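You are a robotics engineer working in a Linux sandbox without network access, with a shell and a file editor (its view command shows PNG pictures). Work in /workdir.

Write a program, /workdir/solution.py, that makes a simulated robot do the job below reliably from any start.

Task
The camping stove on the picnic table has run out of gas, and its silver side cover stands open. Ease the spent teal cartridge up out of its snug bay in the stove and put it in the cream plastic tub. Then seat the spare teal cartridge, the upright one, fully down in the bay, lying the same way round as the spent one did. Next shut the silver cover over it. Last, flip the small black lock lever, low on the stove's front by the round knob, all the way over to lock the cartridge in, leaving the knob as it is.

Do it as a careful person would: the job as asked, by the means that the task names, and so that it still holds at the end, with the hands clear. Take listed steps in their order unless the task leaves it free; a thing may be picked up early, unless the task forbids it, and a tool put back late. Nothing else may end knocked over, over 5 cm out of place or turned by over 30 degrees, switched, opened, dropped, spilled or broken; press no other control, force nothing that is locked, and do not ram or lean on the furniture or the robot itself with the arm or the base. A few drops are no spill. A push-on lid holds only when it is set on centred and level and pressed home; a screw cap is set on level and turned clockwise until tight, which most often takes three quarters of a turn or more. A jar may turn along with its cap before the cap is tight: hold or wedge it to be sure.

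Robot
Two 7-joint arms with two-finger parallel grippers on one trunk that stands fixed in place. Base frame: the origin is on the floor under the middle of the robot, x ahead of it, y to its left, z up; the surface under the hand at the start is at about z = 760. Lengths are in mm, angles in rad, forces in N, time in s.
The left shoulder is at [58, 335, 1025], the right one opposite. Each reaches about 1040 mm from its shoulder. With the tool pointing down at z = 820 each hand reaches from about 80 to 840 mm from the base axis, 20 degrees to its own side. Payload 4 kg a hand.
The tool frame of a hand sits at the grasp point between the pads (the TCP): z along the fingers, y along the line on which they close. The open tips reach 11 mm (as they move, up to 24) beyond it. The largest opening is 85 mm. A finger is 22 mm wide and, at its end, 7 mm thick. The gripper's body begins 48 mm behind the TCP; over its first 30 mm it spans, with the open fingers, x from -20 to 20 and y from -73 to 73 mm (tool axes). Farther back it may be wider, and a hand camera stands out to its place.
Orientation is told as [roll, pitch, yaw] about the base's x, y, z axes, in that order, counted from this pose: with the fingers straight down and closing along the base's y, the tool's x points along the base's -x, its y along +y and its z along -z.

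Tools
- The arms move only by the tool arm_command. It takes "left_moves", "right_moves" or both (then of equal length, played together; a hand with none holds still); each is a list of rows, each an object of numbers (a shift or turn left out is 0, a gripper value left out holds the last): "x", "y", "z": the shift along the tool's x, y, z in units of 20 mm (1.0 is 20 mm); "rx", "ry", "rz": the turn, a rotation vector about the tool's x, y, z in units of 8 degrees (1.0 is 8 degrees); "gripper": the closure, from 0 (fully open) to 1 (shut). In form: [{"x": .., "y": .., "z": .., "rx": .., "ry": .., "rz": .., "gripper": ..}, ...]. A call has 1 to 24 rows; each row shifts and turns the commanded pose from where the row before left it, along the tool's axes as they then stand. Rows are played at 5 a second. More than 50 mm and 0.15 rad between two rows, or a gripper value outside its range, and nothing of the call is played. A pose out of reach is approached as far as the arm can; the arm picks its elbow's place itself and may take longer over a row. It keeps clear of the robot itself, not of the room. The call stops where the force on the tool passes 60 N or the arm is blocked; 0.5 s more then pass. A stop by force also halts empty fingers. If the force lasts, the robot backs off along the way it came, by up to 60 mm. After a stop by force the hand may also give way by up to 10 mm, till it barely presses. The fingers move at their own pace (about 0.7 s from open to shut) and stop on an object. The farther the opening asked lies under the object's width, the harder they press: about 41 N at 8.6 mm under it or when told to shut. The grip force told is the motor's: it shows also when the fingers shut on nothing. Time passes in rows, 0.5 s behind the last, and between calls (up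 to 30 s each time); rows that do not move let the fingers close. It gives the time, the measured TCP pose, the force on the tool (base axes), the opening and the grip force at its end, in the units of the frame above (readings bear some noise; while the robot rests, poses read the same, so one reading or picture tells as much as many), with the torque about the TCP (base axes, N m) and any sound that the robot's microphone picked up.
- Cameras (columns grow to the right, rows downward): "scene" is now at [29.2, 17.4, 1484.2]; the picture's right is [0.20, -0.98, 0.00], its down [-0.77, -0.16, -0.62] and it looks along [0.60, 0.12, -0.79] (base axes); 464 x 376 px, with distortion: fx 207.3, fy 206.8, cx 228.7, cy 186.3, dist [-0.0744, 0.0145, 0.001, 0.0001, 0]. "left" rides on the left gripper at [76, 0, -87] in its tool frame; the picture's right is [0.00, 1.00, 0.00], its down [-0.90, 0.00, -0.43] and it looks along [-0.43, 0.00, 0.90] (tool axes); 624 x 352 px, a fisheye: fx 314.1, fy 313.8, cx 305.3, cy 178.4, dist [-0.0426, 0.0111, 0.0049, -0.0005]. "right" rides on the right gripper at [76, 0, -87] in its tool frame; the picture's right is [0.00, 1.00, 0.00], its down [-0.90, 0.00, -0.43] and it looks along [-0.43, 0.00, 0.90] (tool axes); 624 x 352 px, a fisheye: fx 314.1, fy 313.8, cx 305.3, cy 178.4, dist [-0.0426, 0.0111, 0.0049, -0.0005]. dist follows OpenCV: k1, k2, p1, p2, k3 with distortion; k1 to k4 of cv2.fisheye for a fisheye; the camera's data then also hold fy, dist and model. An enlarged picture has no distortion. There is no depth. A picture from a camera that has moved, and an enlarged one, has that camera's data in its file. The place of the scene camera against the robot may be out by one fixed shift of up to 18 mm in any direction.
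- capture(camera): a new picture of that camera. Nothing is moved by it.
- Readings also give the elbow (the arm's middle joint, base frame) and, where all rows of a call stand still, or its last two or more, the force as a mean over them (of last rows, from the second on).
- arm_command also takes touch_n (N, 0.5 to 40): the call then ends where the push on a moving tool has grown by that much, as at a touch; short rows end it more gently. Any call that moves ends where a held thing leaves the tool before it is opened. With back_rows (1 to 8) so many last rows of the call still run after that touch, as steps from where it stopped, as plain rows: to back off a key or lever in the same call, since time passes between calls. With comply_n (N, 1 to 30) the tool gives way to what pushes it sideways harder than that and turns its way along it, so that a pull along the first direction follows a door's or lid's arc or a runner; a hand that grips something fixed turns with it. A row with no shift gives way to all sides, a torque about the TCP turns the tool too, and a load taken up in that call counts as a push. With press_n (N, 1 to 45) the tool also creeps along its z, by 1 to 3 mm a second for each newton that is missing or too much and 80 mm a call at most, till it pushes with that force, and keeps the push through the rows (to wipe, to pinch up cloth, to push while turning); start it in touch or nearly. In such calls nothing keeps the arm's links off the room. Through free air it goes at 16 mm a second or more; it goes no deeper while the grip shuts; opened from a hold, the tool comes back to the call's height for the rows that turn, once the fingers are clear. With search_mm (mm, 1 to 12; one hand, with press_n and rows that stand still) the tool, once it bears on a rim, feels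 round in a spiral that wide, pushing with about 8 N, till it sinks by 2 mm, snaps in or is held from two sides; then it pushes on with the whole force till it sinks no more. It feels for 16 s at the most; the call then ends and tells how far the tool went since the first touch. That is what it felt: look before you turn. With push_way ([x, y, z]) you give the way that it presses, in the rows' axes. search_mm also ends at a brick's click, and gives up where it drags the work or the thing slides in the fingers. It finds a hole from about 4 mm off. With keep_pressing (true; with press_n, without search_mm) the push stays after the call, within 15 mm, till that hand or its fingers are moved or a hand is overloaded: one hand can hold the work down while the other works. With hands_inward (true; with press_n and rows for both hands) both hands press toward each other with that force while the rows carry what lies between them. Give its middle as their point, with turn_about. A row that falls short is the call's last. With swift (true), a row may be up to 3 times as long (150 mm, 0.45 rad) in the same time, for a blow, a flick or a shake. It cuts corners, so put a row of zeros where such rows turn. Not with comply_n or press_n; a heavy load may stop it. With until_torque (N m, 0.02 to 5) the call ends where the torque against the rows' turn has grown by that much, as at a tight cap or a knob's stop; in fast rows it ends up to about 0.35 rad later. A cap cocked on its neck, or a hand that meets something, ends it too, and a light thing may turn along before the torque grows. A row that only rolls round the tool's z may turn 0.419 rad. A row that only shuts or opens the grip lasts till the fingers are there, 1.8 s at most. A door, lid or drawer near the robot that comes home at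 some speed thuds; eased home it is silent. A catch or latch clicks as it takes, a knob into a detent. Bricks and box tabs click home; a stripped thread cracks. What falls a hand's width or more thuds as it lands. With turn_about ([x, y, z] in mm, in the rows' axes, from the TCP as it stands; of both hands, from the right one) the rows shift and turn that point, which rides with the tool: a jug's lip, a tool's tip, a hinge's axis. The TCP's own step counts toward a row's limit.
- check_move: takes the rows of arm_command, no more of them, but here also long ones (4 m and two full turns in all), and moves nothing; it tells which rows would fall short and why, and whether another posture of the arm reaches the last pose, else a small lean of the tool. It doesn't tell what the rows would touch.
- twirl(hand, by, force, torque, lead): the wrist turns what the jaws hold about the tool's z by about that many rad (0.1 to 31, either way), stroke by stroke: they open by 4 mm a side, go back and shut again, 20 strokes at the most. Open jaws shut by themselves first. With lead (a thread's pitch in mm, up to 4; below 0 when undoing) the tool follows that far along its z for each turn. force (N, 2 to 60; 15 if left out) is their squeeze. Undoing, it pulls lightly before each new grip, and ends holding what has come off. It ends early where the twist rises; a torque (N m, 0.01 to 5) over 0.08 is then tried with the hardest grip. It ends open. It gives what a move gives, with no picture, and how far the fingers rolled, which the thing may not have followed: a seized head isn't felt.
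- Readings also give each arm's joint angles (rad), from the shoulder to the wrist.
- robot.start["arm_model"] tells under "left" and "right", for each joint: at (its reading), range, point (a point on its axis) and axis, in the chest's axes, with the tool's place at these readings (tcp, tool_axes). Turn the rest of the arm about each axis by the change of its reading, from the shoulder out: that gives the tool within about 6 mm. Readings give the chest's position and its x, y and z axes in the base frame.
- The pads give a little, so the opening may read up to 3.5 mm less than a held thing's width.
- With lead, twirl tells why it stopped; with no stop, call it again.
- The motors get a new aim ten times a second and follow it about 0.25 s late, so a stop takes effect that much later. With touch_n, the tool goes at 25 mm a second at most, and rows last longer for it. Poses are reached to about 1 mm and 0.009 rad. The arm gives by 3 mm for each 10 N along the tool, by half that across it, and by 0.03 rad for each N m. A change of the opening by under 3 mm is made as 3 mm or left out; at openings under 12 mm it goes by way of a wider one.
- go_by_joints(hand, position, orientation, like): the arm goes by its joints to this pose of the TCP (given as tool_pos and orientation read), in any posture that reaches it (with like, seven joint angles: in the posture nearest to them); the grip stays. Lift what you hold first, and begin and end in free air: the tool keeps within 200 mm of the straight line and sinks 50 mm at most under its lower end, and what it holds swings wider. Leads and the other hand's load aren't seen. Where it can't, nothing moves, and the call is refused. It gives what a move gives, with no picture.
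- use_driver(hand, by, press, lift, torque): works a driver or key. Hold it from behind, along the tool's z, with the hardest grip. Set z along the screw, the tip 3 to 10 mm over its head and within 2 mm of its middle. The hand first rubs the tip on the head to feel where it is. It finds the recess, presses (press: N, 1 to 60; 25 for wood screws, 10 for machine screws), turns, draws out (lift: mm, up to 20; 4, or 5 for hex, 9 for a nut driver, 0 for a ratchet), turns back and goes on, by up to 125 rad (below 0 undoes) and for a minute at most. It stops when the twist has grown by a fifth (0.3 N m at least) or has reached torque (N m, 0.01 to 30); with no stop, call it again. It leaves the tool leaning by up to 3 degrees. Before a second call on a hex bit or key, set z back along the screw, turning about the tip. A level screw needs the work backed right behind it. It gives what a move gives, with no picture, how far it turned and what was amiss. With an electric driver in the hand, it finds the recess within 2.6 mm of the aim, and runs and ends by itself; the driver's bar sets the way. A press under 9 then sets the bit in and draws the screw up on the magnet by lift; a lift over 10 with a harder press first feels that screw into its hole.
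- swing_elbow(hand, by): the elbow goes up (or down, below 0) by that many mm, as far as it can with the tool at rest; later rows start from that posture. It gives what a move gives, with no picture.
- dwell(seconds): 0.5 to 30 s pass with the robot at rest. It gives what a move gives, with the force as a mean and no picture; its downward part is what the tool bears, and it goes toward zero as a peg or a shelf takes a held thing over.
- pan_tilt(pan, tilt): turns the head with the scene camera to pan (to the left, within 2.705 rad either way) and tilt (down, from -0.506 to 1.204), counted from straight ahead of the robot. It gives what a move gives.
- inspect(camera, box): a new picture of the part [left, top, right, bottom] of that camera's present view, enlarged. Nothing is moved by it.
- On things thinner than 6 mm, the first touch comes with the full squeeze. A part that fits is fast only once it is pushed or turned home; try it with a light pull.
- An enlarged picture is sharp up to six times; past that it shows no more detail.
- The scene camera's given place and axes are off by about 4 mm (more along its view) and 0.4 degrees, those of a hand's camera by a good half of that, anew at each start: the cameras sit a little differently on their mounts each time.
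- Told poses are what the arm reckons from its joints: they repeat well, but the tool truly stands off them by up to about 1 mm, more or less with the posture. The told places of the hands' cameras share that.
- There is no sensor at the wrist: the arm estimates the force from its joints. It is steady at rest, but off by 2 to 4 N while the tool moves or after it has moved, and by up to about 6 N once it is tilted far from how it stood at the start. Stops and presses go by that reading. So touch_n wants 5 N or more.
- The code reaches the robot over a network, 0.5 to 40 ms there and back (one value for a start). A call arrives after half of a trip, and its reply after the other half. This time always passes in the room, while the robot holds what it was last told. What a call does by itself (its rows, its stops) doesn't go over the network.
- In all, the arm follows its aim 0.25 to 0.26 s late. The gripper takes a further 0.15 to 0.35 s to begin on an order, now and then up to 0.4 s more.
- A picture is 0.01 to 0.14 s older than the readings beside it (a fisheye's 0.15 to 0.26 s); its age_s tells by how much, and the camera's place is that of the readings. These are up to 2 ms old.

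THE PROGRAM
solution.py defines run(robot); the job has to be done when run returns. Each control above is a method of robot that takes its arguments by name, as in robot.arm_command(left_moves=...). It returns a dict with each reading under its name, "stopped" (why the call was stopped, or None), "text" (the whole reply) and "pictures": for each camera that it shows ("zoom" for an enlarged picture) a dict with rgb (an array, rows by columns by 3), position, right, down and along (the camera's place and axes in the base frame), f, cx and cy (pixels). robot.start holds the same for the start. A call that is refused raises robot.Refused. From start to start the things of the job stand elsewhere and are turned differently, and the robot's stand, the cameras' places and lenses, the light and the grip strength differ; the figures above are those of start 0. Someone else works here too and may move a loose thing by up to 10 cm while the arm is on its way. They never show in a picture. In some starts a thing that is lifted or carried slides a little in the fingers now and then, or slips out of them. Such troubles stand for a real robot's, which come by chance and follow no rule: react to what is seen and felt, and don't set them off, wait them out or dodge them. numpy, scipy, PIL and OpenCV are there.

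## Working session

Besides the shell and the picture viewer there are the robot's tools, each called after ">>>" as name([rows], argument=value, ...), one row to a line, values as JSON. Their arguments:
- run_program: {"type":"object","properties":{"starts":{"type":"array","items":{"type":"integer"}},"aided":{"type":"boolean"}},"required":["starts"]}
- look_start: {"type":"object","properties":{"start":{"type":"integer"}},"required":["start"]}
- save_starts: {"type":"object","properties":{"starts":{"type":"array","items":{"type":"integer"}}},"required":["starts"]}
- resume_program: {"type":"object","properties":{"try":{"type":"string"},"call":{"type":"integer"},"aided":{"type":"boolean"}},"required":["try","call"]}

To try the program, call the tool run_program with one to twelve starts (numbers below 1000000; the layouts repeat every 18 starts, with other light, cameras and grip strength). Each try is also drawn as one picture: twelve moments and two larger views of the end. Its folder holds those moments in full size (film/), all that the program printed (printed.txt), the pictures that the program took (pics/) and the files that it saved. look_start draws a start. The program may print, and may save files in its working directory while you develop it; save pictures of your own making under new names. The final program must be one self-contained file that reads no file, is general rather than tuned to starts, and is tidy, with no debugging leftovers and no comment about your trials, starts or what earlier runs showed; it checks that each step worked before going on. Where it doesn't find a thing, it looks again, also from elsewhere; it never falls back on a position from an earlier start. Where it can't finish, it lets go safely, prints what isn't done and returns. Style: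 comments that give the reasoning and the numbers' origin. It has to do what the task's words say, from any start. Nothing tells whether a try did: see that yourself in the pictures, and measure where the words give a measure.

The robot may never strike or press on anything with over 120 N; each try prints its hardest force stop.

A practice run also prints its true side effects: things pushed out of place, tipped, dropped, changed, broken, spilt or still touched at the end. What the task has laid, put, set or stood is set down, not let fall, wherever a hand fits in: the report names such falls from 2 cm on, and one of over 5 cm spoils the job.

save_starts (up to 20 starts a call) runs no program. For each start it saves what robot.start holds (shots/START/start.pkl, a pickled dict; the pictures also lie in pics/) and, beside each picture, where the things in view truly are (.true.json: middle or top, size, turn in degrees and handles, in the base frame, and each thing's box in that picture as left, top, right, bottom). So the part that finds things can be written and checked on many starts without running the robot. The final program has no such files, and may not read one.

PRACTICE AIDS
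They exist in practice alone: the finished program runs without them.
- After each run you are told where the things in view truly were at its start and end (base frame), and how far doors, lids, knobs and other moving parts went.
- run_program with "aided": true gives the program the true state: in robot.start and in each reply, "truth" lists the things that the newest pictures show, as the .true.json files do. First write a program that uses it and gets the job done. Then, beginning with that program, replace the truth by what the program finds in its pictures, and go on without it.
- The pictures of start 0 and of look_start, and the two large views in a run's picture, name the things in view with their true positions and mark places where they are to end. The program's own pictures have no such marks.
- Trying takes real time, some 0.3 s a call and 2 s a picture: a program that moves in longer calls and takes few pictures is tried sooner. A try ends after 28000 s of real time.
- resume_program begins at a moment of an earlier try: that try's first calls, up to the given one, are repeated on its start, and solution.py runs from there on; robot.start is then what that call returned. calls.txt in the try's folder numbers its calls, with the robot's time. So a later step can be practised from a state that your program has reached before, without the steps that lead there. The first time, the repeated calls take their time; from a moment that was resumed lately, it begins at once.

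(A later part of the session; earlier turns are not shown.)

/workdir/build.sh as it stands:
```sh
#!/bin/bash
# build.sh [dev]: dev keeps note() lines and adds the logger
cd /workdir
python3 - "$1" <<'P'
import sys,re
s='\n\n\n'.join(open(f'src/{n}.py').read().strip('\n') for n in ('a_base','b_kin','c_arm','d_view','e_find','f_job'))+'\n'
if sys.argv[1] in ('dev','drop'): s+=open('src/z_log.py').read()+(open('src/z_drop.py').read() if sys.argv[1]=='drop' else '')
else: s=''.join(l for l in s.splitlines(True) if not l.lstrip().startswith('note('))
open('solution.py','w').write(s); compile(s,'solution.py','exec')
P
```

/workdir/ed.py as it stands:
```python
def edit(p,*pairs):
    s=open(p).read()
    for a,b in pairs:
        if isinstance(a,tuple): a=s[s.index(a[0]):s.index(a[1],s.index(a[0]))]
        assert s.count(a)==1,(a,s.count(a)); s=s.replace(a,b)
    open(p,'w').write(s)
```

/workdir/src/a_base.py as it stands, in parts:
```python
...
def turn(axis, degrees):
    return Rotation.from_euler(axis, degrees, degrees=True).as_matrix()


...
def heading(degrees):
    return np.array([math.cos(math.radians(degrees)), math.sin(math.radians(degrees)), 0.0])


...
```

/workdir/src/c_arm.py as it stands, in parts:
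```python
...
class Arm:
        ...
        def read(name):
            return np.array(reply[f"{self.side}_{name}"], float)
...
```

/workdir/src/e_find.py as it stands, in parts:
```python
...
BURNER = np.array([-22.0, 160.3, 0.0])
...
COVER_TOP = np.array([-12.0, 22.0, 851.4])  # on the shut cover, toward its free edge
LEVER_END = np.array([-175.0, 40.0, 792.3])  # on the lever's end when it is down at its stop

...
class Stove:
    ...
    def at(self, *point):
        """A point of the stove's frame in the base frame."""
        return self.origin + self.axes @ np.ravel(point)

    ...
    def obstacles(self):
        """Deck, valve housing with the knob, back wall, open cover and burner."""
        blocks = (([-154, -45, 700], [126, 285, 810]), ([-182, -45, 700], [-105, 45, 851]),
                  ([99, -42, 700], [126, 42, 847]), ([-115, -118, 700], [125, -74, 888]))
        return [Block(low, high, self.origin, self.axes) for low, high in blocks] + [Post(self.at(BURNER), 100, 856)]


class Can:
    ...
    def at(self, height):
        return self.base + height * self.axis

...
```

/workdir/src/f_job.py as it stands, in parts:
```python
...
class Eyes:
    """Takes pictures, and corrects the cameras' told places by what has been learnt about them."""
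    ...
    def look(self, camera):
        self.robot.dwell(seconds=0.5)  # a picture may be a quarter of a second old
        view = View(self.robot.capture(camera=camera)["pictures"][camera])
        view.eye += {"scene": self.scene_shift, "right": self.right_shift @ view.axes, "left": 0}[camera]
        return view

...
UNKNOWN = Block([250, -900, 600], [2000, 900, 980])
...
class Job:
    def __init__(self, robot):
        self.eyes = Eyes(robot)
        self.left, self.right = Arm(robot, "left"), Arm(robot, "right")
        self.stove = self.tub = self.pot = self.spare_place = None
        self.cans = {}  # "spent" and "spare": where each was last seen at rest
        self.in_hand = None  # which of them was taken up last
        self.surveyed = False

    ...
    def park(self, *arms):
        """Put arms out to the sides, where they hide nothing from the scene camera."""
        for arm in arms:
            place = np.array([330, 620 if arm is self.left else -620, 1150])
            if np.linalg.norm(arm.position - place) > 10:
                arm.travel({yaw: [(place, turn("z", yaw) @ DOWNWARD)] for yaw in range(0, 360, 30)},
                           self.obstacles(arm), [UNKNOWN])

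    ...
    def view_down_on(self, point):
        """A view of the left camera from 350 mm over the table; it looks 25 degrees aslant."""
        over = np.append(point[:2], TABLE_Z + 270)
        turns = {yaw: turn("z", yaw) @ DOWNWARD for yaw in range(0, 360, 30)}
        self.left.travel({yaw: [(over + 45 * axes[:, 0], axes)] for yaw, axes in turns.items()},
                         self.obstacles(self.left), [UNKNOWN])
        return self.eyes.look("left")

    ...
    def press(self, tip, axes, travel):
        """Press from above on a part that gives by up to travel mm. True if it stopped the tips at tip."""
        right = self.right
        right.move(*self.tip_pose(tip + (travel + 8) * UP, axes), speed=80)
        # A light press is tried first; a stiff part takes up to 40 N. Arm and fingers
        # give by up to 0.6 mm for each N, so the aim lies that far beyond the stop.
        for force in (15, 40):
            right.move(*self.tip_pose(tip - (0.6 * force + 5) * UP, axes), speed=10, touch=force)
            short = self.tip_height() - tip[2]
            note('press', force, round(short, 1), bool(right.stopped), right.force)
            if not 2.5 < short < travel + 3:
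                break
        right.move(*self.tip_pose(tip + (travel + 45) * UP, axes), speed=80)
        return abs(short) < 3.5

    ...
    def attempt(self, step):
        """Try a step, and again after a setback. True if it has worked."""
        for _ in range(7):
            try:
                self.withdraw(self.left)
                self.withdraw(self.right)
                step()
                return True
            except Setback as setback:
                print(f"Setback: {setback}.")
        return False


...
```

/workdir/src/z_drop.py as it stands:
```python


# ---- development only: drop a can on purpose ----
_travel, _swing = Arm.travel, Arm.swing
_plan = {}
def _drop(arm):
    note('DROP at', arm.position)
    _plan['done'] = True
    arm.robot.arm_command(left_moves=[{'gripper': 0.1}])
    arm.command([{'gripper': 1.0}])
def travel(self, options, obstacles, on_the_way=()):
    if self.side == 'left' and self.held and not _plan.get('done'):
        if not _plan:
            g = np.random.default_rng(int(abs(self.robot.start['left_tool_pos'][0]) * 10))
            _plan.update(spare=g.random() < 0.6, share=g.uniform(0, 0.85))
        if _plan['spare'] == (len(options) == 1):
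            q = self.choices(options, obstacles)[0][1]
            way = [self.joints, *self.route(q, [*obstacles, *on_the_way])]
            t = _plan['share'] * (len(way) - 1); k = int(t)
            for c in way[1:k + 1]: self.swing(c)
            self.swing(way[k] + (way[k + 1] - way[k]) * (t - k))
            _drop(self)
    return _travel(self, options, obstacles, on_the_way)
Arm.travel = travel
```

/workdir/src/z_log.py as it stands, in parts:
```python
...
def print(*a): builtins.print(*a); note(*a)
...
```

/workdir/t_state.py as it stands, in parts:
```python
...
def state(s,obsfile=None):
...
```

>>> resume_program(try="runs/025_start11", call=97, aided=true)

```text
start 11: the program ran to its end; ended at 175 s after 25 calls; force stops 0; side effects: camp pot was pushed out of place; stove cover is still touched; picture: runs/027_start11/film.png
truly, at the start (base frame, mm): butane cartridge middle [554.0, -48.0, 809.0], turned -90.0 degrees; mixing tub middle [585.0, 481.0, 823.0], turned -138.0 degrees; butane cartridge middle [770.0, 423.0, 851.0], turned -70.0 degrees; cartridge bay top [557.0, -43.0, 776.0], turned -90.0 degrees; cartridge cover middle [558.0, -132.0, 847.0], turned to 115.0 degrees (shut 0.0, open 115.0); cartridge lock lever middle [389.0, -4.0, 802.0], turned to 0.0 degrees (shut 0.0, open 50.0); stove knob middle [394.0, -50.0, 816.0], turned to 0.0 degrees (shut 0.0, open 160.0); butane stove middle [543.0, 77.0, 807.0], turned -90.0 degrees; pot lid middle [825.0, 178.0, 927.0], turned -135.0 degrees; cartridge clamp middle [672.0, -43.0, 816.0], slid to 0.0 (shut 0.0, open 43.0)
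truly, at the end (base frame, mm): butane cartridge middle [582.0, 478.0, 855.0], turned 5.0 degrees; mixing tub middle [585.0, 481.0, 823.0], turned -137.0 degrees; butane cartridge middle [556.0, -43.0, 809.0], turned 90.0 degrees; cartridge bay top [557.0, -43.0, 776.0], turned -90.0 degrees; cartridge cover middle [558.0, -42.0, 846.0], turned to -0.0 degrees (shut 0.0, open 115.0); cartridge lock lever middle [389.0, -4.0, 802.0], turned to 0.1 degrees (shut 0.0, open 50.0); cartridge clamp middle [672.0, -43.0, 816.0], slid to 0.1 (shut 0.0, open 43.0); butane stove middle [543.0, 77.0, 807.0], turned -90.0 degrees; stove knob middle [394.0, -50.0, 816.0], turned to 0.0 degrees (shut 0.0, open 160.0); pot lid middle [829.0, 70.0, 927.0], turned -74.0 degrees; camp pot middle [831.0, 70.0, 835.0], turned 17.0 degrees
truly, parts that move: cartridge cover turns from 0 (shut) to 115 (open) degrees: 115 at the start, -0 to 115 on the way, -0 at the end; cartridge lock lever turns from 0 (shut) to 50 (open) degrees: 0 at the start, 0 to 0.1 on the way, 0.1 at the end; stove knob turns from 0 (shut) to 160 (open) degrees: 0 at the start, 0 to 0 on the way, 0 at the end; cartridge clamp slides from 0 (shut) to 43 (open) mm: 0 at the start, 0 to 0.1 on the way, 0.1 at the end
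{'name': 'cartridge cover', 'centre': [558.0, -51.0, 857.0], 'handles': [[545.0, -11.0, 871.0]], 'moves': 'turns', 'axis': [1.0, 0.0, 0.0], 'pivot': [545.0, -87.0, 818.0], 'now': 14.3, 'shut_open': [0.0, 115.0]}
893.1 -1.6 False {'centre': [558.0, -50.0, 856.0]}
891.6 -1.1 False {'centre': [558.0, -49.0, 855.0]}
889.3 -0.6 False {'centre': [558.0, -48.0, 854.0]}
887.3 -1.2 False {'centre': [558.0, -47.0, 853.0]}
885.4 -1.1 False {'centre': [558.0, -46.0, 852.0]}
883.1 -0.4 False {'centre': [558.0, -45.0, 851.0]}
881.3 0.9 False {'centre': [558.0, -44.0, 850.0]}
879.7 1.1 False {'centre': [558.0, -44.0, 849.0]}
877.3 1.3 False {'centre': [558.0, -43.0, 847.0]}
875.3 1.8 False {'centre': [558.0, -42.0, 846.0]}
875.0 4.2 False {'centre': [558.0, -42.0, 846.0]}
874.8 5.9 False {'centre': [558.0, -42.0, 846.0]}
```

```bash
cd /workdir && python3 - <<'E'
from ed import edit
edit('src/e_find.py',('[-175.0, 40.0, 792.3]','[-175.0, 40.0, 793.4]'))
edit('src/f_job.py',
('''        # A light press is tried first; a stiff part takes up to 40 N. Arm and fingers
        # give by up to 0.6 mm for each N, so the aim lies that far beyond the stop.
''','''        # A light press is tried first; a stiff part takes up to 40 N. Arm and fingers give by
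        # up to 0.6 mm for each N, so the aim lies that far beyond the stop. At 5 mm/s nothing thuds.
'''),
('speed=10, touch=force','speed=5, touch=force'),
(('''        """A view of the left camera from 350''','''        return self.eyes.look("left")'''),'''        """A view of the left camera from 350 mm over the table. It looks aslant, so the hand stands back."""
        over = np.append(point[:2], TABLE_Z + 270)
        options = {(yaw, back): [(over - back * heading(yaw), turn("z", yaw) @ DOWNWARD)]
                   for yaw in range(0, 360, 30) for back in (50, 130)}
        self.left.travel(options, self.obstacles(self.left), [UNKNOWN])
'''),
('''            except Setback as setback:''','''            except (Setback, self.refused) as setback:'''),
('''        self.eyes = Eyes(robot)
''','''        self.eyes, self.refused = Eyes(robot), robot.Refused
'''))
E
./build.sh dev; cat > t4.py <<'E'
exec(open('t_reach.py').read().split('for s in range(18)')[0])
for s in range(18):
    J=state(s); L,R=J.left,J.right; J.park(L,R); J.eyes.look=lambda c:0; out=''
    for p in (J.spare_place,J.tub,J.stove.at(BURNER),J.spare_place+[90,40,0]):
        try: J.view_down_on(p); out+=f' {np.linalg.norm((L.position-p)[:2]):.0f}'
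        except Setback: out+=' NONE'
    print(s,out,end=' |')
E
python3 t4.py
```

```text
0  130 50 50 NONE |1  130 50 130 130 |2  130 50 130 130 |3  130 50 50 130 |4  130 50 130 130 |5  130 50 50 130 |6  130 50 130 130 |7  130 50 130 130 |8  130 50 130 130 |9  130 50 50 NONE |10  130 50 130 130 |11  130 50 50 NONE |12  130 50 130 130 |13  130 50 130 130 |14  130 50 50 130 |15  130 50 50 130 |16  130 50 130 NONE |17  130 50 50 130 |
```

>>> run_program(starts=[104,105,106,107,108,109,110,111,112,113,114,115], aided=false)

```text
start 104: the program ran to its end; ended at 238 s after 118 calls; force stops 0; side effects: none; picture: runs/028_start104/film.png
truly, at the start (base frame, mm): butane cartridge middle [504.0, 34.0, 809.0], turned -90.0 degrees; mixing tub middle [495.0, 592.0, 823.0], turned 168.0 degrees; butane cartridge middle [720.0, 505.0, 851.0], turned -70.0 degrees; cartridge bay top [507.0, 39.0, 776.0], turned -90.0 degrees; cartridge cover middle [508.0, -50.0, 847.0], turned to 115.0 degrees (shut 0.0, open 115.0); cartridge lock lever middle [339.0, 78.0, 802.0], turned to 0.0 degrees (shut 0.0, open 50.0); stove knob middle [344.0, 32.0, 816.0], turned to 0.0 degrees (shut 0.0, open 160.0); butane stove middle [493.0, 159.0, 807.0], turned -90.0 degrees; cartridge clamp middle [622.0, 39.0, 816.0], slid to 0.0 (shut 0.0, open 43.0)
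truly, at the end (base frame, mm): butane cartridge middle [492.0, 593.0, 855.0], turned 154.0 degrees; mixing tub middle [495.0, 592.0, 823.0], turned 168.0 degrees; butane cartridge middle [487.0, 37.0, 809.0], turned 90.0 degrees; cartridge cover middle [508.0, 40.0, 846.0], turned to -0.0 degrees (shut 0.0, open 115.0)
truly, parts that move: cartridge cover turns from 0 (shut) to 115 (open) degrees: 115 at the start, -0 to 115 on the way, -0 at the end; cartridge lock lever turns from 0 (shut) to 50 (open) degrees: 0 at the start, 0 to 50 on the way, 50 at the end; stove knob turns from 0 (shut) to 160 (open) degrees: 0 at the start, 0 to 0 on the way, 0 at the end; cartridge clamp slides from 0 (shut) to 43 (open) mm: 0 at the start, 0 to 43 on the way, 43 at the end
Done.

start 105: the program ran to its end; ended at 215 s after 115 calls; force stops 0; side effects: none; picture: runs/028_start105/film.png
truly, at the start (base frame, mm): butane cartridge middle [504.0, -75.0, 809.0], turned -90.0 degrees; mixing tub middle [484.0, 381.0, 823.0], turned 32.0 degrees; butane cartridge middle [720.0, 396.0, 851.0], turned -70.0 degrees; cartridge bay top [507.0, -70.0, 776.0], turned -90.0 degrees; cartridge cover middle [508.0, -159.0, 847.0], turned to 115.0 degrees (shut 0.0, open 115.0); cartridge lock lever middle [339.0, -31.0, 802.0], turned to 0.0 degrees (shut 0.0, open 50.0); stove knob middle [344.0, -77.0, 816.0], turned to 0.0 degrees (shut 0.0, open 160.0); cartridge clamp middle [622.0, -70.0, 816.0], slid to 0.0 (shut 0.0, open 43.0); butane stove middle [493.0, 50.0, 807.0], turned -90.0 degrees; pot lid middle [775.0, 151.0, 927.0], turned -135.0 degrees; camp pot middle [775.0, 151.0, 835.0], turned -45.0 degrees
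truly, at the end (base frame, mm): butane cartridge middle [481.0, 381.0, 855.0], turned -27.0 degrees; mixing tub middle [484.0, 381.0, 823.0], turned 32.0 degrees; butane cartridge middle [487.0, -69.0, 809.0], turned 90.0 degrees; cartridge bay top [507.0, -70.0, 776.0], turned -90.0 degrees; cartridge cover middle [508.0, -69.0, 846.0], turned to -0.0 degrees (shut 0.0, open 115.0); cartridge lock lever middle [339.0, -31.0, 790.0], turned to 50.0 degrees (shut 0.0, open 50.0)
truly, parts that move: cartridge cover turns from 0 (shut) to 115 (open) degrees: 115 at the start, -0 to 115 on the way, -0 at the end; cartridge lock lever turns from 0 (shut) to 50 (open) degrees: 0 at the start, 0 to 50 on the way, 50 at the end; stove knob turns from 0 (shut) to 160 (open) degrees: 0 at the start, 0 to 0 on the way, 0 at the end; cartridge clamp slides from 0 (shut) to 43 (open) mm: 0 at the start, 0 to 43 on the way, 43 at the end
Done.

start 106: the program ran to its end; ended at 195 s after 134 calls; force stops 0; side effects: cartridge is still touched; picture: runs/028_start106/film.png
truly, at the start (base frame, mm): butane cartridge middle [554.0, -13.0, 809.0], turned -90.0 degrees; mixing tub middle [549.0, 407.0, 823.0], turned 38.0 degrees; butane cartridge middle [744.0, 434.0, 851.0], turned 173.0 degrees; cartridge bay top [557.0, -8.0, 776.0], turned -90.0 degrees; cartridge cover middle [558.0, -97.0, 847.0], turned to 115.0 degrees (shut 0.0, open 115.0); cartridge lock lever middle [389.0, 31.0, 802.0], turned to 0.0 degrees (shut 0.0, open 50.0); stove knob middle [394.0, -15.0, 816.0], turned to 0.0 degrees (shut 0.0, open 160.0); butane stove middle [543.0, 112.0, 807.0], turned -90.0 degrees
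truly, at the end (base frame, mm): butane cartridge middle [548.0, 407.0, 855.0], turned 18.0 degrees; mixing tub middle [549.0, 407.0, 823.0], turned 38.0 degrees; butane cartridge middle [326.0, 617.0, 1104.0], turned -105.0 degrees; cartridge bay top [557.0, -8.0, 776.0], turned -90.0 degrees; cartridge cover middle [558.0, -97.0, 847.0], turned to 115.0 degrees (shut 0.0, open 115.0); cartridge lock lever middle [389.0, 31.0, 802.0], turned to 0.1 degrees (shut 0.0, open 50.0)
truly, parts that move: cartridge cover turns from 0 (shut) to 115 (open) degrees: 115 at the start, 115 to 115 on the way, 115 at the end; cartridge lock lever turns from 0 (shut) to 50 (open) degrees: 0 at the start, 0 to 0.1 on the way, 0.1 at the end; stove knob turns from 0 (shut) to 160 (open) degrees: 0 at the start, 0 to 0.1 on the way, 0.1 at the end; cartridge clamp slides from 0 (shut) to 43 (open) mm: 0 at the start, 0 to 0.1 on the way, 0.1 at the end
Setback: the cartridge did not go into the bay.
Setback: the cartridge did not go into the bay.
Setback: the cartridge did not go into the bay.
Setback: the cartridge did not go into the bay.
Setback: the cartridge did not go into the bay.
Setback: the left arm finds no free way.
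Setback: the left arm finds no free way.
Setback: the left arm finds no free way.
Setback: the left arm finds no free way.
Setback: the left arm finds no free way.
Setback: the left arm finds no free way.
Setback: the left arm finds no free way.
Setback: the left arm finds no free way.
Setback: the left arm finds no free way.
Not done: seat the spare cartridge; shut the cover; flip the lock lever.

start 107: the program ran to its end; ended at 223 s after 115 calls; force stops 0; side effects: none; picture: runs/028_start107/film.png
truly, at the start (base frame, mm): butane cartridge middle [504.0, -74.0, 809.0], turned -90.0 degrees; mixing tub middle [548.0, 490.0, 823.0], turned -95.0 degrees; butane cartridge middle [736.0, 369.0, 851.0], turned 95.0 degrees; cartridge bay top [507.0, -69.0, 776.0], turned -90.0 degrees; cartridge cover middle [508.0, -158.0, 847.0], turned to 115.0 degrees (shut 0.0, open 115.0); cartridge lock lever middle [339.0, -30.0, 802.0], turned to 0.0 degrees (shut 0.0, open 50.0); stove knob middle [344.0, -76.0, 816.0], turned to 0.0 degrees (shut 0.0, open 160.0); cartridge clamp middle [622.0, -69.0, 816.0], slid to 0.0 (shut 0.0, open 43.0); butane stove middle [493.0, 51.0, 807.0], turned -90.0 degrees
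truly, at the end (base frame, mm): butane cartridge middle [546.0, 491.0, 855.0], turned 7.0 degrees; mixing tub middle [548.0, 490.0, 823.0], turned -95.0 degrees; butane cartridge middle [487.0, -70.0, 809.0], turned -90.0 degrees; cartridge cover middle [508.0, -68.0, 846.0], turned to -0.0 degrees (shut 0.0, open 115.0); cartridge lock lever middle [339.0, -30.0, 790.0], turned to 50.0 degrees (shut 0.0, open 50.0)
truly, parts that move: cartridge cover turns from 0 (shut) to 115 (open) degrees: 115 at the start, -0 to 115 on the way, -0 at the end; cartridge lock lever turns from 0 (shut) to 50 (open) degrees: 0 at the start, 0 to 50 on the way, 50 at the end; stove knob turns from 0 (shut) to 160 (open) degrees: 0 at the start, 0 to 0 on the way, 0 at the end; cartridge clamp slides from 0 (shut) to 43 (open) mm: 0 at the start, 0 to 43 on the way, 43 at the end
Done.

start 108: the program ran to its end; ended at 238 s after 119 calls; force stops 0; side effects: none; picture: runs/028_start108/film.png
truly, at the start (base frame, mm): butane cartridge middle [554.0, -49.0, 809.0], turned -90.0 degrees; mixing tub middle [573.0, 467.0, 823.0], turned 89.0 degrees; butane cartridge middle [770.0, 422.0, 851.0], turned -70.0 degrees; cartridge bay top [557.0, -44.0, 776.0], turned -90.0 degrees; cartridge cover middle [558.0, -133.0, 847.0], turned to 115.0 degrees (shut 0.0, open 115.0); cartridge lock lever middle [389.0, -5.0, 802.0], turned to 0.0 degrees (shut 0.0, open 50.0); stove knob middle [394.0, -51.0, 816.0], turned to 0.0 degrees (shut 0.0, open 160.0); cartridge clamp middle [672.0, -44.0, 816.0], slid to 0.0 (shut 0.0, open 43.0); butane stove middle [543.0, 76.0, 807.0], turned -90.0 degrees
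truly, at the end (base frame, mm): butane cartridge middle [571.0, 467.0, 855.0], turned 19.0 degrees; mixing tub middle [573.0, 467.0, 823.0], turned 89.0 degrees; butane cartridge middle [537.0, -44.0, 809.0], turned 90.0 degrees; cartridge cover middle [558.0, -43.0, 846.0], turned to -0.0 degrees (shut 0.0, open 115.0)
truly, parts that move: cartridge cover turns from 0 (shut) to 115 (open) degrees: 115 at the start, -0 to 115 on the way, -0 at the end; cartridge lock lever turns from 0 (shut) to 50 (open) degrees: 0 at the start, 0 to 50 on the way, 50 at the end; stove knob turns from 0 (shut) to 160 (open) degrees: 0 at the start, 0 to 0 on the way, 0 at the end; cartridge clamp slides from 0 (shut) to 43 (open) mm: 0 at the start, 0 to 43 on the way, 43 at the end
Done.

start 109: the program ran to its end; ended at 215 s after 115 calls; force stops 0; side effects: none; picture: runs/028_start109/film.png
truly, at the start (base frame, mm): butane cartridge middle [504.0, -141.0, 809.0], turned -90.0 degrees; mixing tub middle [446.0, 455.0, 823.0], turned -119.0 degrees; butane cartridge middle [692.0, 353.0, 851.0], turned -128.0 degrees; cartridge bay top [507.0, -136.0, 776.0], turned -90.0 degrees; cartridge cover middle [508.0, -225.0, 847.0], turned to 115.0 degrees (shut 0.0, open 115.0); cartridge lock lever middle [339.0, -97.0, 802.0], turned to 0.0 degrees (shut 0.0, open 50.0); stove knob middle [344.0, -143.0, 816.0], turned to 0.0 degrees (shut 0.0, open 160.0); cartridge clamp middle [622.0, -136.0, 816.0], slid to 0.0 (shut 0.0, open 43.0); butane stove middle [493.0, -16.0, 807.0], turned -90.0 degrees; pot lid middle [775.0, 85.0, 927.0], turned -135.0 degrees
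truly, at the end (base frame, mm): butane cartridge middle [442.0, 452.0, 855.0], turned -12.0 degrees; mixing tub middle [446.0, 455.0, 823.0], turned -119.0 degrees; butane cartridge middle [487.0, -132.0, 809.0], turned 90.0 degrees; cartridge cover middle [508.0, -138.0, 851.0], turned to 5.8 degrees (shut 0.0, open 115.0); cartridge lock lever middle [339.0, -97.0, 790.0], turned to 50.0 degrees (shut 0.0, open 50.0)
truly, parts that move: cartridge cover turns from 0 (shut) to 115 (open) degrees: 115 at the start, -0 to 115 on the way, 5.8 at the end; cartridge lock lever turns from 0 (shut) to 50 (open) degrees: 0 at the start, 0 to 50 on the way, 50 at the end; stove knob turns from 0 (shut) to 160 (open) degrees: 0 at the start, 0 to 0 on the way, 0 at the end; cartridge clamp slides from 0 (shut) to 43 (open) mm: 0 at the start, 0 to 43 on the way, 43 at the end
Done.

start 110: the program ran to its end; ended at 213 s after 114 calls; force stops 0; side effects: none; picture: runs/028_start110/film.png
truly, at the start (base frame, mm): butane cartridge middle [519.0, -191.0, 809.0], turned -90.0 degrees; mixing tub middle [553.0, 364.0, 823.0], turned 125.0 degrees; butane cartridge middle [748.0, 236.0, 851.0], turned 99.0 degrees; cartridge bay top [522.0, -186.0, 776.0], turned -90.0 degrees; cartridge cover middle [523.0, -275.0, 847.0], turned to 115.0 degrees (shut 0.0, open 115.0); cartridge lock lever middle [354.0, -147.0, 802.0], turned to 0.0 degrees (shut 0.0, open 50.0); stove knob middle [359.0, -193.0, 816.0], turned to 0.0 degrees (shut 0.0, open 160.0); butane stove middle [508.0, -66.0, 807.0], turned -90.0 degrees; cartridge clamp middle [637.0, -186.0, 816.0], slid to 0.0 (shut 0.0, open 43.0); pot lid middle [790.0, 35.0, 927.0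], turned -135.0 degrees
truly, at the end (base frame, mm): butane cartridge middle [555.0, 369.0, 855.0], turned -9.0 degrees; mixing tub middle [553.0, 364.0, 823.0], turned 125.0 degrees; butane cartridge middle [502.0, -188.0, 809.0], turned -90.0 degrees; cartridge cover middle [523.0, -185.0, 846.0], turned to -0.0 degrees (shut 0.0, open 115.0); cartridge lock lever middle [354.0, -147.0, 790.0], turned to 50.0 degrees (shut 0.0, open 50.0)
truly, parts that move: cartridge cover turns from 0 (shut) to 115 (open) degrees: 115 at the start, -0 to 115 on the way, -0 at the end; cartridge lock lever turns from 0 (shut) to 50 (open) degrees: 0 at the start, 0 to 50 on the way, 50 at the end; stove knob turns from 0 (shut) to 160 (open) degrees: 0 at the start, 0 to 0 on the way, 0 at the end; cartridge clamp slides from 0 (shut) to 43 (open) mm: 0 at the start, 0 to 43 on the way, 43 at the end
Done.

start 111: the program ran to its end; ended at 219 s after 119 calls; force stops 0; side effects: none; picture: runs/028_start111/film.png
truly, at the start (base frame, mm): butane cartridge middle [454.0, -194.0, 809.0], turned -90.0 degrees; mixing tub middle [500.0, 493.0, 823.0], turned -138.0 degrees; butane cartridge middle [670.0, 304.0, 851.0], turned -38.0 degrees; cartridge bay top [457.0, -189.0, 776.0], turned -90.0 degrees; cartridge cover middle [458.0, -278.0, 847.0], turned to 115.0 degrees (shut 0.0, open 115.0); cartridge lock lever middle [289.0, -150.0, 802.0], turned to 0.0 degrees (shut 0.0, open 50.0); stove knob middle [294.0, -196.0, 816.0], turned to 0.0 degrees (shut 0.0, open 160.0); butane stove middle [443.0, -69.0, 807.0], turned -90.0 degrees; pot lid middle [725.0, 32.0, 927.0], turned -135.0 degrees; cartridge clamp middle [572.0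, -189.0, 816.0], slid to 0.0 (shut 0.0, open 43.0); camp pot middle [725.0, 32.0, 835.0], turned -45.0 degrees
truly, at the end (base frame, mm): butane cartridge middle [498.0, 493.0, 855.0], turned -11.0 degrees; mixing tub middle [500.0, 493.0, 823.0], turned -138.0 degrees; butane cartridge middle [437.0, -188.0, 809.0], turned -90.0 degrees; cartridge bay top [457.0, -189.0, 776.0], turned -90.0 degrees; cartridge cover middle [458.0, -188.0, 846.0], turned to -0.0 degrees (shut 0.0, open 115.0); cartridge lock lever middle [289.0, -150.0, 790.0], turned to 50.0 degrees (shut 0.0, open 50.0)
truly, parts that move: cartridge cover turns from 0 (shut) to 115 (open) degrees: 115 at the start, -0 to 115 on the way, -0 at the end; cartridge lock lever turns from 0 (shut) to 50 (open) degrees: 0 at the start, 0 to 50 on the way, 50 at the end; stove knob turns from 0 (shut) to 160 (open) degrees: 0 at the start, 0 to 0 on the way, 0 at the end; cartridge clamp slides from 0 (shut) to 43 (open) mm: 0 at the start, 0 to 43 on the way, 43 at the end
Done.

start 112: the program ran to its end; ended at 211 s after 115 calls; force stops 0; side effects: none; picture: runs/028_start112/film.png
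truly, at the start (base frame, mm): butane cartridge middle [554.0, -127.0, 809.0], turned -90.0 degrees; mixing tub middle [543.0, 408.0, 823.0], turned -110.0 degrees; butane cartridge middle [749.0, 302.0, 851.0], turned 18.0 degrees; cartridge bay top [557.0, -122.0, 776.0], turned -90.0 degrees; cartridge cover middle [558.0, -211.0, 847.0], turned to 115.0 degrees (shut 0.0, open 115.0); cartridge lock lever middle [389.0, -83.0, 802.0], turned to 0.0 degrees (shut 0.0, open 50.0); stove knob middle [394.0, -129.0, 816.0], turned to 0.0 degrees (shut 0.0, open 160.0); butane stove middle [543.0, -2.0, 807.0], turned -90.0 degrees; pot lid middle [825.0, 99.0, 927.0], turned -135.0 degrees; cartridge clamp middle [672.0, -122.0, 816.0], slid to 0.0 (shut 0.0, open 43.0)
truly, at the end (base frame, mm): butane cartridge middle [542.0, 411.0, 855.0], turned -7.0 degrees; mixing tub middle [543.0, 408.0, 823.0], turned -110.0 degrees; butane cartridge middle [537.0, -129.0, 809.0], turned -90.0 degrees; cartridge cover middle [558.0, -121.0, 846.0], turned to -0.0 degrees (shut 0.0, open 115.0); cartridge lock lever middle [389.0, -83.0, 790.0], turned to 50.0 degrees (shut 0.0, open 50.0)
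truly, parts that move: cartridge cover turns from 0 (shut) to 115 (open) degrees: 115 at the start, -0 to 115 on the way, -0 at the end; cartridge lock lever turns from 0 (shut) to 50 (open) degrees: 0 at the start, 0 to 50 on the way, 50 at the end; stove knob turns from 0 (shut) to 160 (open) degrees: 0 at the start, 0 to 0 on the way, 0 at the end; cartridge clamp slides from 0 (shut) to 43 (open) mm: 0 at the start, 0 to 43 on the way, 43 at the end
Done.

start 113: the program ran to its end; ended at 214 s after 115 calls; force stops 0; side effects: none; picture: runs/028_start113/film.png
truly, at the start (base frame, mm): butane cartridge middle [504.0, -122.0, 809.0], turned -90.0 degrees; mixing tub middle [492.0, 395.0, 823.0], turned -6.0 degrees; butane cartridge middle [712.0, 370.0, 851.0], turned -10.0 degrees; cartridge bay top [507.0, -117.0, 776.0], turned -90.0 degrees; cartridge cover middle [508.0, -206.0, 847.0], turned to 115.0 degrees (shut 0.0, open 115.0); cartridge lock lever middle [339.0, -78.0, 802.0], turned to 0.0 degrees (shut 0.0, open 50.0); stove knob middle [344.0, -124.0, 816.0], turned to 0.0 degrees (shut 0.0, open 160.0); cartridge clamp middle [622.0, -117.0, 816.0], slid to 0.0 (shut 0.0, open 43.0); butane stove middle [493.0, 3.0, 807.0], turned -90.0 degrees; pot lid middle [775.0, 104.0, 927.0], turned -135.0 degrees
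truly, at the end (base frame, mm): butane cartridge middle [492.0, 402.0, 855.0], turned -21.0 degrees; mixing tub middle [492.0, 395.0, 823.0], turned -6.0 degrees; butane cartridge middle [487.0, -118.0, 809.0], turned -90.0 degrees; cartridge bay top [507.0, -117.0, 776.0], turned -90.0 degrees; cartridge cover middle [508.0, -116.0, 846.0], turned to -0.0 degrees (shut 0.0, open 115.0); cartridge lock lever middle [339.0, -78.0, 790.0], turned to 50.0 degrees (shut 0.0, open 50.0)
truly, parts that move: cartridge cover turns from 0 (shut) to 115 (open) degrees: 115 at the start, -0 to 115 on the way, -0 at the end; cartridge lock lever turns from 0 (shut) to 50 (open) degrees: 0 at the start, 0 to 50 on the way, 50 at the end; stove knob turns from 0 (shut) to 160 (open) degrees: 0 at the start, 0 to 0 on the way, 0 at the end; cartridge clamp slides from 0 (shut) to 43 (open) mm: 0 at the start, 0 to 43 on the way, 43 at the end
Done.

start 114: the program ran to its end; ended at 237 s after 129 calls; force stops 0; side effects: none; picture: runs/028_start114/film.png
truly, at the start (base frame, mm): butane cartridge middle [504.0, -127.0, 809.0], turned -90.0 degrees; mixing tub middle [433.0, 353.0, 823.0], turned 52.0 degrees; butane cartridge middle [702.0, 325.0, 851.0], turned 94.0 degrees; cartridge bay top [507.0, -122.0, 776.0], turned -90.0 degrees; cartridge cover middle [508.0, -211.0, 847.0], turned to 115.0 degrees (shut 0.0, open 115.0); cartridge lock lever middle [339.0, -83.0, 802.0], turned to 0.0 degrees (shut 0.0, open 50.0); stove knob middle [344.0, -129.0, 816.0], turned to 0.0 degrees (shut 0.0, open 160.0); cartridge clamp middle [622.0, -122.0, 816.0], slid to 0.0 (shut 0.0, open 43.0); butane stove middle [493.0, -2.0, 807.0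], turned -90.0 degrees
truly, at the end (base frame, mm): butane cartridge middle [430.0, 351.0, 855.0], turned -27.0 degrees; mixing tub middle [433.0, 353.0, 823.0], turned 52.0 degrees; butane cartridge middle [487.0, -122.0, 809.0], turned -90.0 degrees; cartridge bay top [507.0, -122.0, 776.0], turned -90.0 degrees; cartridge cover middle [508.0, -121.0, 846.0], turned to -0.0 degrees (shut 0.0, open 115.0); cartridge lock lever middle [339.0, -83.0, 790.0], turned to 50.0 degrees (shut 0.0, open 50.0)
truly, parts that move: cartridge cover turns from 0 (shut) to 115 (open) degrees: 115 at the start, -0 to 115 on the way, -0 at the end; cartridge lock lever turns from 0 (shut) to 50 (open) degrees: 0 at the start, 0 to 50 on the way, 50 at the end; stove knob turns from 0 (shut) to 160 (open) degrees: 0 at the start, 0 to 0 on the way, 0 at the end; cartridge clamp slides from 0 (shut) to 43 (open) mm: 0 at the start, 0 to 43 on the way, 43 at the end
Setback: the cartridge slipped out of the left hand.
Done.

start 115: the program ran to its end; ended at 219 s after 116 calls; force stops 0; side effects: none; picture: runs/028_start115/film.png
truly, at the start (base frame, mm): butane cartridge middle [504.0, -53.0, 809.0], turned -90.0 degrees; mixing tub middle [458.0, 379.0, 823.0], turned 123.0 degrees; butane cartridge middle [720.0, 418.0, 851.0], turned -70.0 degrees; cartridge bay top [507.0, -48.0, 776.0], turned -90.0 degrees; cartridge cover middle [508.0, -137.0, 847.0], turned to 115.0 degrees (shut 0.0, open 115.0); cartridge lock lever middle [339.0, -9.0, 802.0], turned to 0.0 degrees (shut 0.0, open 50.0); stove knob middle [344.0, -55.0, 816.0], turned to 0.0 degrees (shut 0.0, open 160.0); cartridge clamp middle [622.0, -48.0, 816.0],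 slid to 0.0 (shut 0.0, open 43.0); butane stove middle [493.0, 72.0, 807.0], turned -90.0 degrees
truly, at the end (base frame, mm): butane cartridge middle [456.0, 378.0, 855.0], turned -24.0 degrees; mixing tub middle [458.0, 379.0, 823.0], turned 123.0 degrees; butane cartridge middle [486.0, -45.0, 809.0], turned 90.0 degrees; cartridge cover middle [508.0, -47.0, 846.0], turned to -0.0 degrees (shut 0.0, open 115.0); cartridge lock lever middle [339.0, -9.0, 790.0], turned to 50.0 degrees (shut 0.0, open 50.0)
truly, parts that move: cartridge cover turns from 0 (shut) to 115 (open) degrees: 115 at the start, -0 to 115 on the way, -0 at the end; cartridge lock lever turns from 0 (shut) to 50 (open) degrees: 0 at the start, 0 to 50 on the way, 50 at the end; stove knob turns from 0 (shut) to 160 (open) degrees: 0 at the start, 0 to 0 on the way, 0 at the end; cartridge clamp slides from 0 (shut) to 43 (open) mm: 0 at the start, 0 to 43 on the way, 43 at the end
Done.
```

```bash
cd /workdir; ls; wc -l src/*.py
```

```text
build.sh
calib.py
cam.py
ed.py
lg.sh
lib0.py
log.txt
mont.py
obs.py
pics
proto1.py
proto2.py
proto3.py
proto4.py
proto5.py
rect.py
runs
shots
solution.py
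src
start0
summ.py
t1.py
t2.py
t3.py
t4.py
t_cal.py
t_find.py
t_ho.py
t_kin.py
t_ox.py
t_reach.py
t_state.py
v
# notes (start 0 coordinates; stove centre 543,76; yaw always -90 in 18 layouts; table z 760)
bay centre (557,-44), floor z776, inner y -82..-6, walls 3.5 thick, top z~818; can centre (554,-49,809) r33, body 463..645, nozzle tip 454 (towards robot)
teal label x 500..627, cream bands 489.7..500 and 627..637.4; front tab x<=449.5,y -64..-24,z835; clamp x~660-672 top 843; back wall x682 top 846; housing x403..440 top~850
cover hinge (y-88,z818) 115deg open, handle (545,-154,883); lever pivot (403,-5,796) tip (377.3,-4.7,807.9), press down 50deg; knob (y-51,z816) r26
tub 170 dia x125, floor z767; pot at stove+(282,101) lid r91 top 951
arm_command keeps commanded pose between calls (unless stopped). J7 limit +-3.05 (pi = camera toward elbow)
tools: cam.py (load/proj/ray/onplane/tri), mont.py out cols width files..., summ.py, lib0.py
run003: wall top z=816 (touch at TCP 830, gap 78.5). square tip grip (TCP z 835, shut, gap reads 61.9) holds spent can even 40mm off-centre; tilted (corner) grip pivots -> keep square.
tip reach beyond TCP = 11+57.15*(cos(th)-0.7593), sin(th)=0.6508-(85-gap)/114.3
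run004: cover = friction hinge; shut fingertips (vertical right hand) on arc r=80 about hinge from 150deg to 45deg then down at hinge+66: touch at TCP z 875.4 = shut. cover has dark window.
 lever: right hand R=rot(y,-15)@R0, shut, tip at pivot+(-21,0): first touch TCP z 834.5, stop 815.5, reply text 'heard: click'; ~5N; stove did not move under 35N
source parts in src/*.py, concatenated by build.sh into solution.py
run006 (start1): grip only 28N; tip grip 45mm off-centre pivoted and was lost -> tip grip only at COM. can weighs ~2.5N. stove is loose. go_by_joints(like) lands exactly in my posture.
 stop text on loss: 'the held thing left the tool'. DESIGN: right hand = tip grip at COM at bay; hand over to left (deep grip near nozzle) for tub / from spare.
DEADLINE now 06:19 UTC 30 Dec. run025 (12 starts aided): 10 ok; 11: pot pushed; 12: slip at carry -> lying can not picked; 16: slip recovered
ctx4: ed.py edit(path,(old,new)|((from,to),new)); start11 pot missed (handle merged with mug); start12 can swivelled (20N) & hung low, lost over burner; start16 forced slip at lift, recovered.
PLAN: load() with swings; per-obstacle margins; fallen can: look down w/ left cam, makeshift grips, regrip via bay; test by dev-only forced drops
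./build.sh drop = dev + deliberate drop during a carry (src/z_drop.py)
run026 (deliberate drops): 5/6 recovered; 11: can ended on floor
press 5mm/s = no thud. next: aided dev batches on 104+ for rare events, then final unaided on fresh numbers
   57 src/a_base.py
  133 src/b_kin.py
  205 src/c_arm.py
  140 src/d_view.py
  231 src/e_find.py
  604 src/f_job.py
   24 src/z_drop.py
   48 src/z_log.py
 1442 total
```

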